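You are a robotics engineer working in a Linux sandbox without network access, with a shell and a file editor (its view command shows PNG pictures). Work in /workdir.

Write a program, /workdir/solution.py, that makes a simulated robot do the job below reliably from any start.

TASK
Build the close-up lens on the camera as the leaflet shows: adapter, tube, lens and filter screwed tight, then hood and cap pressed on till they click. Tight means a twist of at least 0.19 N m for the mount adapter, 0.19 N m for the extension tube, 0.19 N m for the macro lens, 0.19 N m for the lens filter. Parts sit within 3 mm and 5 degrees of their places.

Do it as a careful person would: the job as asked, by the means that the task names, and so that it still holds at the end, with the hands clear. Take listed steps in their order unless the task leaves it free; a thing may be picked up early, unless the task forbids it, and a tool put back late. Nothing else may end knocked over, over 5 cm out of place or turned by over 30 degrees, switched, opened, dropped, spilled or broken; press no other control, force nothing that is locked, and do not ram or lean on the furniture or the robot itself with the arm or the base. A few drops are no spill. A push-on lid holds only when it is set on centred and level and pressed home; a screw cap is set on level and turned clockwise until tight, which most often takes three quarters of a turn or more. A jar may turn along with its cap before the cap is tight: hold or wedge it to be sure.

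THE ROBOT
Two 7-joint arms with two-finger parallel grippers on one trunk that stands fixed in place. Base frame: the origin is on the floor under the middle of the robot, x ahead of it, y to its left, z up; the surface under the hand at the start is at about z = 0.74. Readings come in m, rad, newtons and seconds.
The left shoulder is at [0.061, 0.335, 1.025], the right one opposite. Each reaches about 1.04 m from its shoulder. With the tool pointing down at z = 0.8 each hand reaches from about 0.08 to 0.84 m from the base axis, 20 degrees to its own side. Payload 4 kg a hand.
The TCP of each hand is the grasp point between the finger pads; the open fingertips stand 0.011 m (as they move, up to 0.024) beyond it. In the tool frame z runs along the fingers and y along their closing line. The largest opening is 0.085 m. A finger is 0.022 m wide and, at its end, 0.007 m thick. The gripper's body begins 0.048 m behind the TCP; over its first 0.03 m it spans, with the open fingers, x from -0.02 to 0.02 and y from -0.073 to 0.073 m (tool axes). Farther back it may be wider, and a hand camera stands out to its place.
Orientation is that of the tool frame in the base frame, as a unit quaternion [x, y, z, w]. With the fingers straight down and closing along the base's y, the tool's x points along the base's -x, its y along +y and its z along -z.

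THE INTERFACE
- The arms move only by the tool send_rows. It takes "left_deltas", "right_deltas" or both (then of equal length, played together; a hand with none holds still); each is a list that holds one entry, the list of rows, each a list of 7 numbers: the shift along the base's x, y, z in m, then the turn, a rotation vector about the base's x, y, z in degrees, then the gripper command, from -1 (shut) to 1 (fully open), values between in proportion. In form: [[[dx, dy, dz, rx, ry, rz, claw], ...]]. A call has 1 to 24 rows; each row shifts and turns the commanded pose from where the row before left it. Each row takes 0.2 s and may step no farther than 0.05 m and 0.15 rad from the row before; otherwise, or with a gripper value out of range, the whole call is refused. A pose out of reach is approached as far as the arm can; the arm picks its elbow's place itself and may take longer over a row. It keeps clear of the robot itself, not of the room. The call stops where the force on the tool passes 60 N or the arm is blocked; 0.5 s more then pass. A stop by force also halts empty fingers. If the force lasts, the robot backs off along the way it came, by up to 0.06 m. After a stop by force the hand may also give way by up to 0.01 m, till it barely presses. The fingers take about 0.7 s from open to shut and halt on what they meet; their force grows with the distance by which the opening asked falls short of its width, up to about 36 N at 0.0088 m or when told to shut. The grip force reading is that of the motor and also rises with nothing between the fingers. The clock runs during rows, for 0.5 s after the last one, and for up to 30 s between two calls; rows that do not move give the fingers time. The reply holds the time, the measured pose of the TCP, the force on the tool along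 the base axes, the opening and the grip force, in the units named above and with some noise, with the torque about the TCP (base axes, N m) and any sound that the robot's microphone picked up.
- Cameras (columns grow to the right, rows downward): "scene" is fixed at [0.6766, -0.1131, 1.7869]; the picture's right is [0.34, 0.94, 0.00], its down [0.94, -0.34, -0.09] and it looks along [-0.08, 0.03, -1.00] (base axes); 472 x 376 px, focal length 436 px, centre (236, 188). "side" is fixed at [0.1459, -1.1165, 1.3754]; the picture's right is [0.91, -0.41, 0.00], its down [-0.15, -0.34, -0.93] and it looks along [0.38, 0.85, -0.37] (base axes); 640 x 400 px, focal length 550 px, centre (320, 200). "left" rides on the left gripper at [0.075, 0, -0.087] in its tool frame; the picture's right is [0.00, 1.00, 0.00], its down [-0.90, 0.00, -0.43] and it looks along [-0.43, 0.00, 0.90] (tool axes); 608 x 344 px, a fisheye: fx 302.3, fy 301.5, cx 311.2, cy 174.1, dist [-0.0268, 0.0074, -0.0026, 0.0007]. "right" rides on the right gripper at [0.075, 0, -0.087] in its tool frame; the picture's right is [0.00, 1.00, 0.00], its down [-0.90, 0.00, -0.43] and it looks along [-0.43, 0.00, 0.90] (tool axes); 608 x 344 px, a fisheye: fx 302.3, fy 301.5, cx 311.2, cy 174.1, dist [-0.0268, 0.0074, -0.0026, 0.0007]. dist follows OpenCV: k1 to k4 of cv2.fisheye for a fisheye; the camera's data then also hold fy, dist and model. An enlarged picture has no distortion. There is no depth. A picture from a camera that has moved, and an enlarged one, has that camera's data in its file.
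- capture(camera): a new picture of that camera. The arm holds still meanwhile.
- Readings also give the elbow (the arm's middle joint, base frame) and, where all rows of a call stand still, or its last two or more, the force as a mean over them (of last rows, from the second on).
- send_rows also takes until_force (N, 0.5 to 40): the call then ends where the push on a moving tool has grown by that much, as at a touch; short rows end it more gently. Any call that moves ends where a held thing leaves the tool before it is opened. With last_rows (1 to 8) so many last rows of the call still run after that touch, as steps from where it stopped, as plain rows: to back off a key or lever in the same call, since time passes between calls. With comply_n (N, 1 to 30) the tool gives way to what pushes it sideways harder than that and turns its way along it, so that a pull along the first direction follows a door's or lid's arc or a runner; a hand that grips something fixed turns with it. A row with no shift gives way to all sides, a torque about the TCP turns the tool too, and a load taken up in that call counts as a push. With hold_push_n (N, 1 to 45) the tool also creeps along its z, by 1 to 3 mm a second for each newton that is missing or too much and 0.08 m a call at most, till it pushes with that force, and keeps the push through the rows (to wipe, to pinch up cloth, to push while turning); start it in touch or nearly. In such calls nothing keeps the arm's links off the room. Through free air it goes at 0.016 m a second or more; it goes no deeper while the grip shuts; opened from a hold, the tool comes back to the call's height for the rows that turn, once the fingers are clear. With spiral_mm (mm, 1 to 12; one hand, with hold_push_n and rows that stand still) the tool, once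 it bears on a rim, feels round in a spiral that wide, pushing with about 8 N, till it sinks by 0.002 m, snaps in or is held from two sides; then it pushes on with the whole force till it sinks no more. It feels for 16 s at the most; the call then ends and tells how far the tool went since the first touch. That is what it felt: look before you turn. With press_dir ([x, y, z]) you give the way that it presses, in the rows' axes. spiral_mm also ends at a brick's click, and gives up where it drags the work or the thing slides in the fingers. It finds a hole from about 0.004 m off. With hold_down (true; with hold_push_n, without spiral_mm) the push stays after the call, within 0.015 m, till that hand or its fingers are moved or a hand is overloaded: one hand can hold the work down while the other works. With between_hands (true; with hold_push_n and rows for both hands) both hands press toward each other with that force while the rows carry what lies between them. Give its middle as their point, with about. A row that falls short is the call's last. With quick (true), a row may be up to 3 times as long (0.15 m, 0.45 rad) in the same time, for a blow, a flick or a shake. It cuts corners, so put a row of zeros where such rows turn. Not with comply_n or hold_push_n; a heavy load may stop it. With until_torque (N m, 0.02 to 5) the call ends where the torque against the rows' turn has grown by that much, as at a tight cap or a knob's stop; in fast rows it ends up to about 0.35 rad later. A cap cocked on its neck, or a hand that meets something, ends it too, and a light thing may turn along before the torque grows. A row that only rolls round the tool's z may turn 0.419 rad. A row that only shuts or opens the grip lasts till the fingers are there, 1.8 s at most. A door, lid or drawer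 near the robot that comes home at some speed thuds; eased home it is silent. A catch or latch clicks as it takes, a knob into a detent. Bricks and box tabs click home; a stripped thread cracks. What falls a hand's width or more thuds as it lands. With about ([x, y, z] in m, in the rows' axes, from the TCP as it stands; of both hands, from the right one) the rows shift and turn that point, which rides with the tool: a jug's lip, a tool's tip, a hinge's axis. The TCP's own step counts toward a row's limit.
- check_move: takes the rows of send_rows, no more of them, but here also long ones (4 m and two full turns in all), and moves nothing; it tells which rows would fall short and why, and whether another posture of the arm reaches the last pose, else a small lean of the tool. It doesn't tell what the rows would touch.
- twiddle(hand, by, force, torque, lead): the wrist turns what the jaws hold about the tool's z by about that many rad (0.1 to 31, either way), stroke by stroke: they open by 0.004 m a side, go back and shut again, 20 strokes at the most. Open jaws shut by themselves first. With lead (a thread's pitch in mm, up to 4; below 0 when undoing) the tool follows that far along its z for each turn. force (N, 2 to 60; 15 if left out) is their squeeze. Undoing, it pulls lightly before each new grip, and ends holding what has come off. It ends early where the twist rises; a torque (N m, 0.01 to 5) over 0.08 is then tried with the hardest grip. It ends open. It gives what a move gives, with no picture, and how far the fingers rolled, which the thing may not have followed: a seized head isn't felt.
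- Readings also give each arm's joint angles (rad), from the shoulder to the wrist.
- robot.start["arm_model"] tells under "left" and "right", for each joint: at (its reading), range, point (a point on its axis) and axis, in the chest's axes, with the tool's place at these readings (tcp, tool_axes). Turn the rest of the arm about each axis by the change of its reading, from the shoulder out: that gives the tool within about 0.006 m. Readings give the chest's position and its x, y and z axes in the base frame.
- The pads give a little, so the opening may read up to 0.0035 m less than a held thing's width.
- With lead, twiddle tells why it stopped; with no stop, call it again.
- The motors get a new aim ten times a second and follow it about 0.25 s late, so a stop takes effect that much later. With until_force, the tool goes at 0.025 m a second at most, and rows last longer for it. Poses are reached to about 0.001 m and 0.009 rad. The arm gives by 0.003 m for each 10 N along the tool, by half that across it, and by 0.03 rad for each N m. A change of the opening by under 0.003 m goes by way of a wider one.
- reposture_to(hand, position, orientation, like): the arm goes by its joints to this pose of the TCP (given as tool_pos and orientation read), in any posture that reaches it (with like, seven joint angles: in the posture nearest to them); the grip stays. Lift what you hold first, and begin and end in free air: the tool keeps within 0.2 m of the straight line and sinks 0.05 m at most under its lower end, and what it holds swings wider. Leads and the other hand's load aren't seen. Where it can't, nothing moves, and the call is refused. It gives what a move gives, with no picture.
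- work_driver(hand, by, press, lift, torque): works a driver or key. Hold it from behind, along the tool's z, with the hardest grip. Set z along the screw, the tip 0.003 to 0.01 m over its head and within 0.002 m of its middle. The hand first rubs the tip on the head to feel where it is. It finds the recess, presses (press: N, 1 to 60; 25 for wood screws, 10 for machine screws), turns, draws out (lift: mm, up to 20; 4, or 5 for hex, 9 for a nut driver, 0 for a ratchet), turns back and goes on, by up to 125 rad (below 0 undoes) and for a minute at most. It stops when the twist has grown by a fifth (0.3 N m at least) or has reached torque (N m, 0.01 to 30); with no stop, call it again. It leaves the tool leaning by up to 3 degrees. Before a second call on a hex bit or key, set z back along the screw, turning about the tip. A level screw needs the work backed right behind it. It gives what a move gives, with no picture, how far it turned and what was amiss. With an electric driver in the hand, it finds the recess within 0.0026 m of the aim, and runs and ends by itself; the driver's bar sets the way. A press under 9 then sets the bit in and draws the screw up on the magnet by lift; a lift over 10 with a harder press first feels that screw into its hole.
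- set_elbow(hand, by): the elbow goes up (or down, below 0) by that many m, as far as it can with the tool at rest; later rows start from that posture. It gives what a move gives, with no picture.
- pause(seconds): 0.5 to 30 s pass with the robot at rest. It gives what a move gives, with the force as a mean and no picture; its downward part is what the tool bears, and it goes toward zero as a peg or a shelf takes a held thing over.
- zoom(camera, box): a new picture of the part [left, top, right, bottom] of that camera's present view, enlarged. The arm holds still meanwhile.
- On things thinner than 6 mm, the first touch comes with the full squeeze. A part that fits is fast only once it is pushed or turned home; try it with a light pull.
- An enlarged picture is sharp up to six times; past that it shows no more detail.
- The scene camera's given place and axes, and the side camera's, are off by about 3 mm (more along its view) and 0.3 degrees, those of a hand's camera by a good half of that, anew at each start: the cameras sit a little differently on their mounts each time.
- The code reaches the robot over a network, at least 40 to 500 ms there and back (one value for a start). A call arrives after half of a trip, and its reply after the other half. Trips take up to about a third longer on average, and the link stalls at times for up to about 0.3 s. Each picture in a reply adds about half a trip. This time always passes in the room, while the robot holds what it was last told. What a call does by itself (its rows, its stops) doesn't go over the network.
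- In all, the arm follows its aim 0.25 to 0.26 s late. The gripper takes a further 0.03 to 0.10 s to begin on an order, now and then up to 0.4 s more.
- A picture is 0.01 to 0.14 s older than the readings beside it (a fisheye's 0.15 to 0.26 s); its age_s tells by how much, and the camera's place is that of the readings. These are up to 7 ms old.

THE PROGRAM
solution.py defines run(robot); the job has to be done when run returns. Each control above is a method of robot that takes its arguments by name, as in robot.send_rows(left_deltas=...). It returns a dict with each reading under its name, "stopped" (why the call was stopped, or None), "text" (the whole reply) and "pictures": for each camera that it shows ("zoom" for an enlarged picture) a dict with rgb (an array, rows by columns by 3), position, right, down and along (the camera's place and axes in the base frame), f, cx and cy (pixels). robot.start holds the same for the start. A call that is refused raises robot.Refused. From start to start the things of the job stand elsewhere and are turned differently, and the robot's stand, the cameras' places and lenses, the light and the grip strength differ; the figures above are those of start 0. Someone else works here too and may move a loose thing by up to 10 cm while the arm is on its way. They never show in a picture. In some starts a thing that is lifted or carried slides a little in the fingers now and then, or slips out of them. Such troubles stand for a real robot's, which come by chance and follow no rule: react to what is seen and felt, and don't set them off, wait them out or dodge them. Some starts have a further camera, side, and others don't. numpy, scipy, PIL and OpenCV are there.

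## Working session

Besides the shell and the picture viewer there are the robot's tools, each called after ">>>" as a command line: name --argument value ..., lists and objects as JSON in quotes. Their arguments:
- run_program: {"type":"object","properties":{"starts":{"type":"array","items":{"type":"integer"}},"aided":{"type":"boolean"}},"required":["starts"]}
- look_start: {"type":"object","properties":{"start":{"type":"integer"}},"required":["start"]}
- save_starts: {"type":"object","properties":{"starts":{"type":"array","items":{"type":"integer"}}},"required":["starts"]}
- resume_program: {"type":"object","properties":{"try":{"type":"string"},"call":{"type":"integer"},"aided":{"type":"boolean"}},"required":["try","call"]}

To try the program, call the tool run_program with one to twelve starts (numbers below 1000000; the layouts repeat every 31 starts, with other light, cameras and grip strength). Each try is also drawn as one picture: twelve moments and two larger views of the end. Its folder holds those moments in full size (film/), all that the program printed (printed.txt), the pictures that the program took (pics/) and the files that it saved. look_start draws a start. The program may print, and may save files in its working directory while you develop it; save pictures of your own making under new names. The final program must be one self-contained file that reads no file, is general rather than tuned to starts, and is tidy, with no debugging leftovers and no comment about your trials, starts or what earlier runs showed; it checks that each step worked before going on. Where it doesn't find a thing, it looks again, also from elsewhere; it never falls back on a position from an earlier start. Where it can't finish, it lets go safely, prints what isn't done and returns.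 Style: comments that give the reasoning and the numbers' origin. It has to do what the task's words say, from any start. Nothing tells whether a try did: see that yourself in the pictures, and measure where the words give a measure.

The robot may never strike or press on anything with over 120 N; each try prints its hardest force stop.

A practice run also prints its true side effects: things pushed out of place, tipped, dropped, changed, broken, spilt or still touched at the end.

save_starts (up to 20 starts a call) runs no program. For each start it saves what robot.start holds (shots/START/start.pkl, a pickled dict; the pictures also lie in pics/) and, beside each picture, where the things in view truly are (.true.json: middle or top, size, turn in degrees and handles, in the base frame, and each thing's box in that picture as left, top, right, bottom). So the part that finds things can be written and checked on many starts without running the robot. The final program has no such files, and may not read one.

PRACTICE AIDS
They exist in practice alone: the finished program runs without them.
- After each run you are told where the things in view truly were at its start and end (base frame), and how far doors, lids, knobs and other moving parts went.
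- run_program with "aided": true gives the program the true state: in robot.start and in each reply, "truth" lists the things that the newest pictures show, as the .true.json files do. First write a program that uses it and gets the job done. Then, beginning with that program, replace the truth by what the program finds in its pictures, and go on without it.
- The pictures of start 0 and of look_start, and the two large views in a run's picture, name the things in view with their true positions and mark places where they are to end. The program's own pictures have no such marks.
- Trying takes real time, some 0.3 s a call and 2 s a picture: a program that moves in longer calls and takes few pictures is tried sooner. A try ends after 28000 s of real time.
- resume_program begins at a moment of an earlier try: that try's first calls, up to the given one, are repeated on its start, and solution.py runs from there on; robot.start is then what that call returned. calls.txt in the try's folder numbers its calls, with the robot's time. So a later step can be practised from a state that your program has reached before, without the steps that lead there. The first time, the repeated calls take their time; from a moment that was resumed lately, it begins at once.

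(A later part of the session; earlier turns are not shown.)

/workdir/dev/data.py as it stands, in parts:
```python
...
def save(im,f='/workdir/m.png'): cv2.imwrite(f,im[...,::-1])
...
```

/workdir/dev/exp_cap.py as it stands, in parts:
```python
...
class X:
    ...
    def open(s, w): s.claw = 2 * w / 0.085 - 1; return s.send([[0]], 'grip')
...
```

View /workdir/m.png

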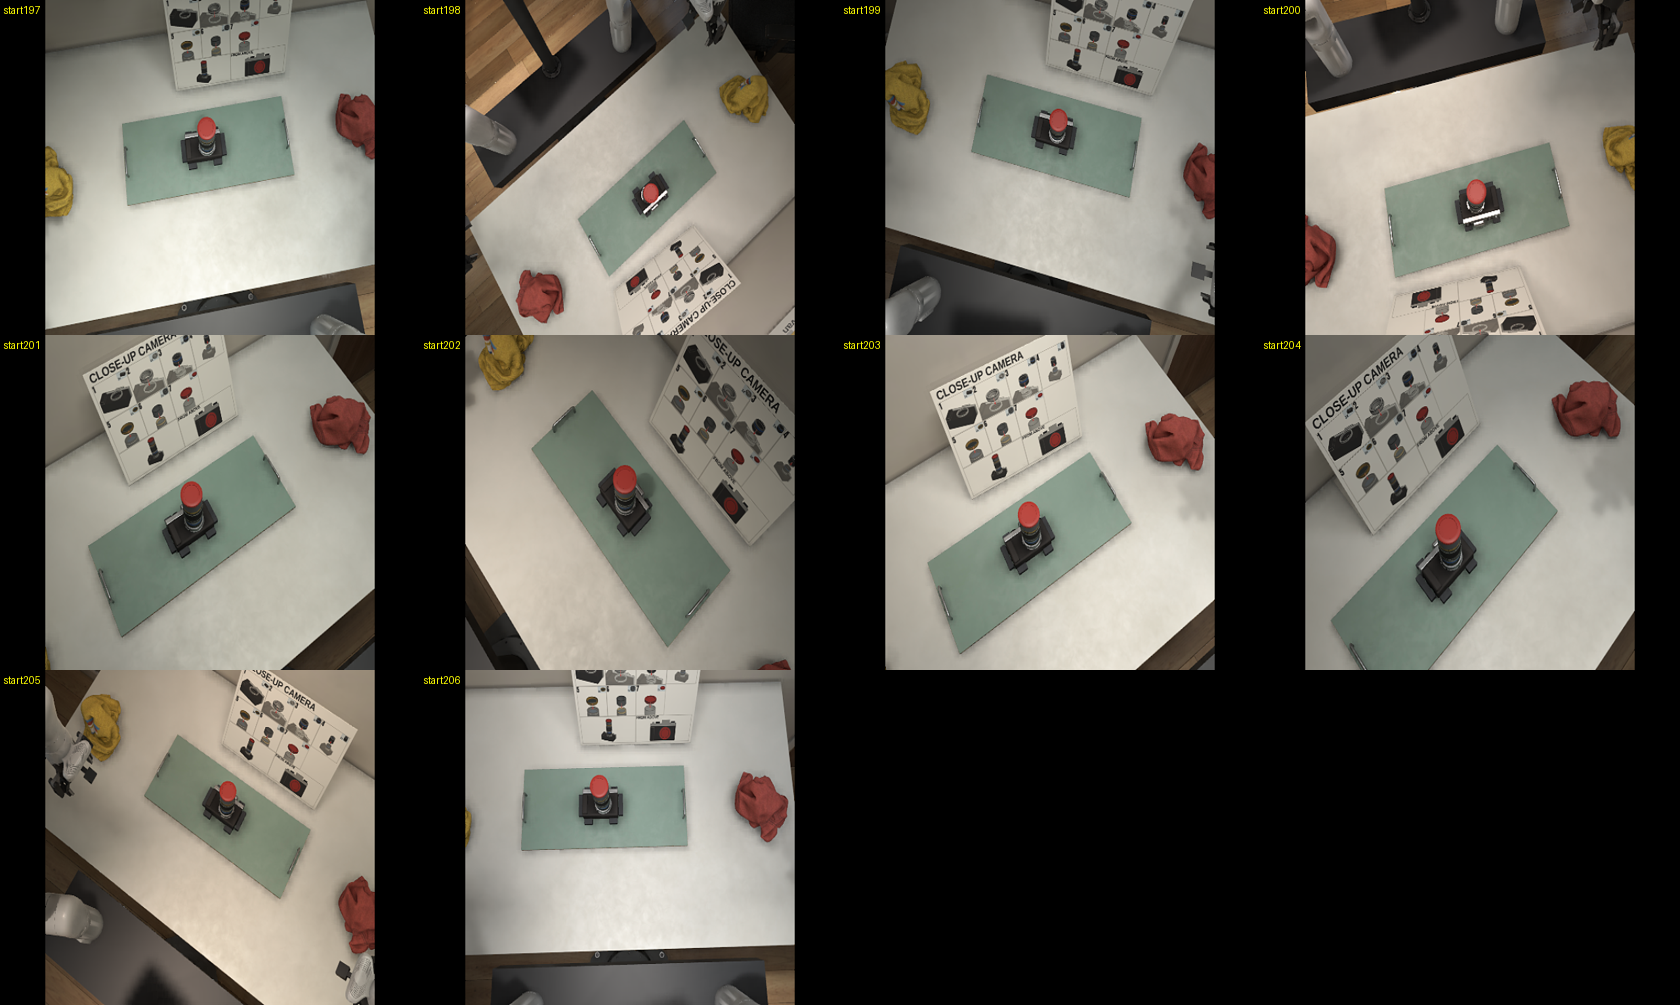

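>>> run_program --starts '[207,208,209,210,211,212,213,214,215,216]'

```text
start 207: the program ran to its end; ended at 1543 s after 578 calls; force stops 0; side effects: none; picture: runs/025_start207/film.png
truly, at the start (base frame, m): mount adapter middle [0.6, -0.159, 0.76], turned -65.0 degrees; extension tube middle [0.733, 0.192, 0.763], turned 18.0 degrees; macro lens middle [0.684, -0.05, 0.782], turned -124.0 degrees; lens filter middle [0.581, 0.267, 0.757], turned -16.0 degrees; lens hood middle [0.532, 0.396, 0.762], turned -124.0 degrees; hood cap middle [0.467, 0.078, 0.754], turned -164.0 degrees; studio camera middle [0.609, 0.092, 0.775], turned -90.0 degrees; lens parts board middle [0.6, 0.08, 0.761], turned -90.0 degrees
truly, at the end (base frame, m): mount adapter middle [0.596, 0.08, 0.801], turned -172.0 degrees; extension tube middle [0.596, 0.08, 0.822], turned -114.0 degrees; macro lens middle [0.596, 0.08, 0.865], turned 143.0 degrees; lens filter middle [0.596, 0.08, 0.899], turned -109.0 degrees; lens hood middle [0.596, 0.08, 0.916], turned 176.0 degrees; hood cap middle [0.596, 0.08, 0.935], turned 63.0 degrees; red t-shirt middle [0.594, -0.49, 0.774]; yellow t-shirt middle [0.585, 0.659, 0.774]
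Setback: the mount adapter slipped out of the right hand
Setback: the mount adapter slipped out of the right hand
The mount adapter is on.
The extension tube is on.
The macro lens is on.
Setback: the lens filter is no longer where it was
Setback: the lens filter slipped out of the left hand
Setback: the lens filter is no longer where it was
Setback: the lens filter is no longer where it was
The lens filter is on.
The lens hood is on.
The hood cap is on.

start 208: the program ran to its end; ended at 1098 s after 395 calls; force stops 0; side effects: none; picture: runs/025_start208/film.png
truly, at the start (base frame, m): mount adapter middle [0.449, -0.228, 0.749], turned 13.0 degrees; extension tube middle [0.529, 0.082, 0.767], turned -6.0 degrees; macro lens middle [0.764, -0.13, 0.774], turned -116.0 degrees; lens filter middle [0.602, -0.31, 0.757], turned -174.0 degrees; lens hood middle [0.653, 0.005, 0.766], turned -159.0 degrees; hood cap middle [0.506, -0.114, 0.758], turned -47.0 degrees; studio camera middle [0.609, -0.108, 0.775], turned -90.0 degrees; yellow t-shirt middle [0.585, 0.459, 0.774]; lens parts board middle [0.6, -0.12, 0.761], turned -90.0 degrees
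truly, at the end (base frame, m): mount adapter middle [0.597, -0.119, 0.801], turned 13.0 degrees; extension tube middle [0.597, -0.119, 0.822], turned -116.0 degrees; macro lens middle [0.597, -0.119, 0.865], turned -51.0 degrees; lens filter middle [0.597, -0.119, 0.899], turned -146.0 degrees; lens hood middle [0.597, -0.119, 0.916], turned 141.0 degrees; hood cap middle [0.597, -0.118, 0.935], turned 153.0 degrees; yellow t-shirt middle [0.585, 0.459, 0.774]
The mount adapter is on.
Setback: the extension tube is no longer where it was
The extension tube is on.
The macro lens is on.
The lens filter is on.
The lens hood is on.
The hood cap is on.

start 209: the program ran to its end; ended at 1171 s after 389 calls; force stops 0; side effects: none; picture: runs/025_start209/film.png
truly, at the start (base frame, m): mount adapter middle [0.712, 0.028, 0.76], turned 131.0 degrees; extension tube middle [0.696, 0.265, 0.767], turned 146.0 degrees; macro lens middle [0.685, -0.183, 0.782], turned -95.0 degrees; lens filter middle [0.475, 0.119, 0.756], turned 140.0 degrees; lens hood middle [0.617, 0.156, 0.766], turned 129.0 degrees; hood cap middle [0.477, 0.001, 0.757], turned 180.0 degrees; studio camera middle [0.609, 0.042, 0.775], turned -90.0 degrees; lens parts board middle [0.6, 0.03, 0.761], turned -90.0 degrees; red t-shirt middle [0.594, -0.54, 0.774]
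truly, at the end (base frame, m): mount adapter middle [0.596, 0.03, 0.801], turned 0.0 degrees; extension tube middle [0.596, 0.03, 0.822], turned 56.0 degrees; macro lens middle [0.596, 0.03, 0.865], turned 155.0 degrees; lens filter middle [0.596, 0.03, 0.899], turned -6.0 degrees; lens hood middle [0.596, 0.03, 0.916], turned 49.0 degrees; hood cap middle [0.596, 0.03, 0.935], turned -150.0 degrees; red t-shirt middle [0.594, -0.54, 0.774]; yellow t-shirt middle [0.585, 0.609, 0.774]
The mount adapter is on.
The extension tube is on.
The macro lens is on.
The lens filter is on.
The lens hood is on.
The hood cap is on.

start 210: the program ran to its end; ended at 1523 s after 617 calls; force stops 0; side effects: none; picture: runs/025_start210/film.png
truly, at the start (base frame, m): mount adapter middle [0.495, -0.117, 0.749], turned -177.0 degrees; extension tube middle [0.79, -0.06, 0.762], turned -85.0 degrees; macro lens middle [0.539, -0.02, 0.782], turned 83.0 degrees; lens filter middle [0.76, 0.055, 0.757], turned 83.0 degrees; lens hood middle [0.553, 0.141, 0.766], turned -70.0 degrees; hood cap middle [0.646, -0.13, 0.758], turned 133.0 degrees; studio camera middle [0.659, -0.008, 0.775], turned -90.0 degrees; lens parts board middle [0.65, -0.02, 0.761], turned -90.0 degrees
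truly, at the end (base frame, m): mount adapter middle [0.646, -0.019, 0.801], turned 172.0 degrees; extension tube middle [0.646, -0.019, 0.822], turned -22.0 degrees; macro lens middle [0.646, -0.019, 0.865], turned -102.0 degrees; lens filter middle [0.646, -0.019, 0.899], turned 108.0 degrees; lens hood middle [0.646, -0.019, 0.916], turned -168.0 degrees; hood cap middle [0.646, -0.019, 0.935], turned -141.0 degrees; yellow t-shirt middle [0.635, 0.56, 0.774]; red t-shirt middle [0.644, -0.589, 0.774]
The mount adapter is on.
The extension tube is on.
Setback: the macro lens slipped out of the left hand
The macro lens is on.
Setback: the lens filter slipped out of the left hand
Setback: the lens filter slipped out of the left hand
The lens filter is on.
Setback: the lens hood is no longer where it was
The lens hood is on.
The hood cap is on.

start 211: the program ran to its end; ended at 1222 s after 466 calls; force stops 0; side effects: none; picture: runs/025_start211/film.png
truly, at the start (base frame, m): mount adapter middle [0.789, -0.146, 0.755], turned -174.0 degrees; extension tube middle [0.649, 0.196, 0.767], turned -35.0 degrees; macro lens middle [0.552, -0.078, 0.782], turned 0.0 degrees; lens filter middle [0.539, 0.066, 0.757], turned -134.0 degrees; lens hood middle [0.562, 0.221, 0.766], turned 10.0 degrees; hood cap middle [0.505, -0.184, 0.75], turned -100.0 degrees; studio camera middle [0.659, -0.008, 0.775], turned -90.0 degrees; lens parts board middle [0.65, -0.02, 0.761], turned -90.0 degrees
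truly, at the end (base frame, m): mount adapter middle [0.646, -0.019, 0.801], turned -112.0 degrees; extension tube middle [0.646, -0.019, 0.822], turned -6.0 degrees; macro lens middle [0.646, -0.019, 0.865], turned -81.0 degrees; lens filter middle [0.646, -0.019, 0.899], turned 105.0 degrees; lens hood middle [0.646, -0.019, 0.916], turned -61.0 degrees; hood cap middle [0.646, -0.019, 0.935], turned 69.0 degrees; yellow t-shirt middle [0.635, 0.56, 0.774]; red t-shirt middle [0.644, -0.589, 0.774]
Setback: the mount adapter slipped out of the right hand
The mount adapter is on.
The extension tube is on.
The macro lens is on.
Setback: the lens filter is no longer where it was
The lens filter is on.
The lens hood is on.
The hood cap is on.

start 212: the program ran to its end; ended at 1190 s after 422 calls; force stops 0; side effects: none; picture: runs/025_start212/film.png
truly, at the start (base frame, m): mount adapter middle [0.524, -0.125, 0.758], turned -81.0 degrees; extension tube middle [0.782, 0.338, 0.763], turned 31.0 degrees; macro lens middle [0.803, -0.107, 0.767], turned -116.0 degrees; lens filter middle [0.511, 0.279, 0.752], turned -149.0 degrees; lens hood middle [0.55, 0.162, 0.766], turned 51.0 degrees; hood cap middle [0.638, -0.041, 0.758], turned 49.0 degrees; studio camera middle [0.659, 0.142, 0.775], turned -90.0 degrees; lens parts board middle [0.65, 0.13, 0.761], turned -90.0 degrees
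truly, at the end (base frame, m): mount adapter middle [0.646, 0.131, 0.801], turned 99.0 degrees; extension tube middle [0.646, 0.131, 0.822], turned -79.0 degrees; macro lens middle [0.646, 0.131, 0.865], turned 59.0 degrees; lens filter middle [0.646, 0.131, 0.899], turned 63.0 degrees; lens hood middle [0.646, 0.131, 0.916], turned 22.0 degrees; hood cap middle [0.646, 0.131, 0.934], turned -171.0 degrees; red t-shirt middle [0.644, -0.439, 0.774]
The mount adapter is on.
The extension tube is on.
The macro lens is on.
The lens filter is on.
The lens hood is on.
The hood cap is on.

start 213: the program ran to its end; ended at 1134 s after 388 calls; force stops 0; side effects: none; picture: runs/025_start213/film.png
truly, at the start (base frame, m): mount adapter middle [0.506, -0.062, 0.752], turned -104.0 degrees; extension tube middle [0.662, 0.273, 0.767], turned 48.0 degrees; macro lens middle [0.758, 0.139, 0.782], turned -99.0 degrees; lens filter middle [0.756, -0.011, 0.757], turned -153.0 degrees; lens hood middle [0.532, 0.053, 0.766], turned -72.0 degrees; hood cap middle [0.504, -0.183, 0.75], turned 26.0 degrees; studio camera middle [0.659, 0.042, 0.775], turned -90.0 degrees; lens parts board middle [0.65, 0.03, 0.761], turned -90.0 degrees; red t-shirt middle [0.644, -0.539, 0.774]
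truly, at the end (base frame, m): mount adapter middle [0.646, 0.03, 0.801], turned 106.0 degrees; extension tube middle [0.646, 0.03, 0.822], turned 8.0 degrees; macro lens middle [0.646, 0.03, 0.865], turned -81.0 degrees; lens filter middle [0.646, 0.03, 0.899], turned -172.0 degrees; lens hood middle [0.646, 0.03, 0.916], turned 17.0 degrees; hood cap middle [0.646, 0.03, 0.935], turned -174.0 degrees; red t-shirt middle [0.644, -0.539, 0.774]; yellow t-shirt middle [0.635, 0.61, 0.774]
The mount adapter is on.
The extension tube is on.
The macro lens is on.
The lens filter is on.
The lens hood is on.
The hood cap is on.

start 214: the program ran to its end; ended at 1047 s after 432 calls; force stops 0; side effects: none; picture: runs/025_start214/film.png
truly, at the start (base frame, m): mount adapter middle [0.545, -0.217, 0.749], turned -87.0 degrees; extension tube middle [0.557, -0.078, 0.759], turned -36.0 degrees; macro lens middle [0.731, -0.364, 0.782], turned 95.0 degrees; lens filter middle [0.695, 0.002, 0.757], turned -115.0 degrees; lens hood middle [0.605, 0.16, 0.766], turned -107.0 degrees; hood cap middle [0.814, -0.269, 0.758], turned 113.0 degrees; studio camera middle [0.709, -0.108, 0.775], turned -90.0 degrees; lens parts board middle [0.7, -0.12, 0.761], turned -90.0 degrees; red t-shirt middle [0.694, -0.689, 0.774]
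truly, at the end (base frame, m): mount adapter middle [0.696, -0.119, 0.801], turned -128.0 degrees; extension tube middle [0.696, -0.119, 0.822], turned 86.0 degrees; macro lens middle [0.696, -0.119, 0.865], turned 5.0 degrees; lens filter middle [0.696, -0.119, 0.899], turned 178.0 degrees; lens hood middle [0.696, -0.119, 0.916], turned -137.0 degrees; hood cap middle [0.696, -0.119, 0.934], turned 112.0 degrees
The mount adapter is on.
The extension tube is on.
The macro lens is on.
The lens filter is on.
The lens hood is on.
The hood cap is on.

start 215: the program ran to its end; ended at 1141 s after 433 calls; force stops 0; side effects: none; picture: runs/025_start215/film.png
truly, at the start (base frame, m): mount adapter middle [0.57, 0.188, 0.76], turned -103.0 degrees; extension tube middle [0.769, 0.222, 0.767], turned -84.0 degrees; macro lens middle [0.7, -0.198, 0.782], turned 20.0 degrees; lens filter middle [0.759, 0.145, 0.757], turned -178.0 degrees; lens hood middle [0.762, 0.032, 0.766], turned 154.0 degrees; hood cap middle [0.549, 0.077, 0.758], turned -70.0 degrees; studio camera middle [0.659, 0.042, 0.775], turned -90.0 degrees; lens parts board middle [0.65, 0.03, 0.761], turned -90.0 degrees; red t-shirt middle [0.644, -0.539, 0.774]
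truly, at the end (base frame, m): mount adapter middle [0.646, 0.03, 0.801], turned 63.0 degrees; extension tube middle [0.646, 0.03, 0.822], turned -60.0 degrees; macro lens middle [0.646, 0.03, 0.865], turned -65.0 degrees; lens filter middle [0.646, 0.03, 0.899], turned -171.0 degrees; lens hood middle [0.646, 0.03, 0.916], turned -166.0 degrees; hood cap middle [0.646, 0.03, 0.934], turned 151.0 degrees; red t-shirt middle [0.644, -0.539, 0.774]; yellow t-shirt middle [0.635, 0.61, 0.774]
The mount adapter is on.
The extension tube is on.
The macro lens is on.
The lens filter is on.
The lens hood is on.
Setback: the hood cap slipped out of the left hand
The hood cap is on.

start 216: the program ran to its end; ended at 1084 s after 387 calls; force stops 0; side effects: none; picture: runs/025_start216/film.png
truly, at the start (base frame, m): mount adapter middle [0.725, 0.13, 0.759], turned -38.0 degrees; extension tube middle [0.68, 0.33, 0.767], turned -175.0 degrees; macro lens middle [0.596, -0.173, 0.782], turned 66.0 degrees; lens filter middle [0.691, -0.037, 0.757], turned -108.0 degrees; lens hood middle [0.487, 0.14, 0.766], turned 93.0 degrees; hood cap middle [0.458, -0.001, 0.753], turned -178.0 degrees; red t-shirt middle [0.594, -0.49, 0.774]; studio camera middle [0.609, 0.092, 0.775], turned -90.0 degrees; lens parts board middle [0.6, 0.08, 0.761], turned -90.0 degrees
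truly, at the end (base frame, m): mount adapter middle [0.596, 0.08, 0.801], turned -144.0 degrees; extension tube middle [0.596, 0.08, 0.822], turned 132.0 degrees; macro lens middle [0.596, 0.08, 0.865], turned -25.0 degrees; lens filter middle [0.596, 0.08, 0.899], turned -48.0 degrees; lens hood middle [0.596, 0.08, 0.916], turned 53.0 degrees; hood cap middle [0.596, 0.08, 0.934], turned 34.0 degrees; red t-shirt middle [0.594, -0.49, 0.774]; yellow t-shirt middle [0.585, 0.659, 0.774]
The mount adapter is on.
The extension tube is on.
The macro lens is on.
The lens filter is on.
The lens hood is on.
The hood cap is on.
```

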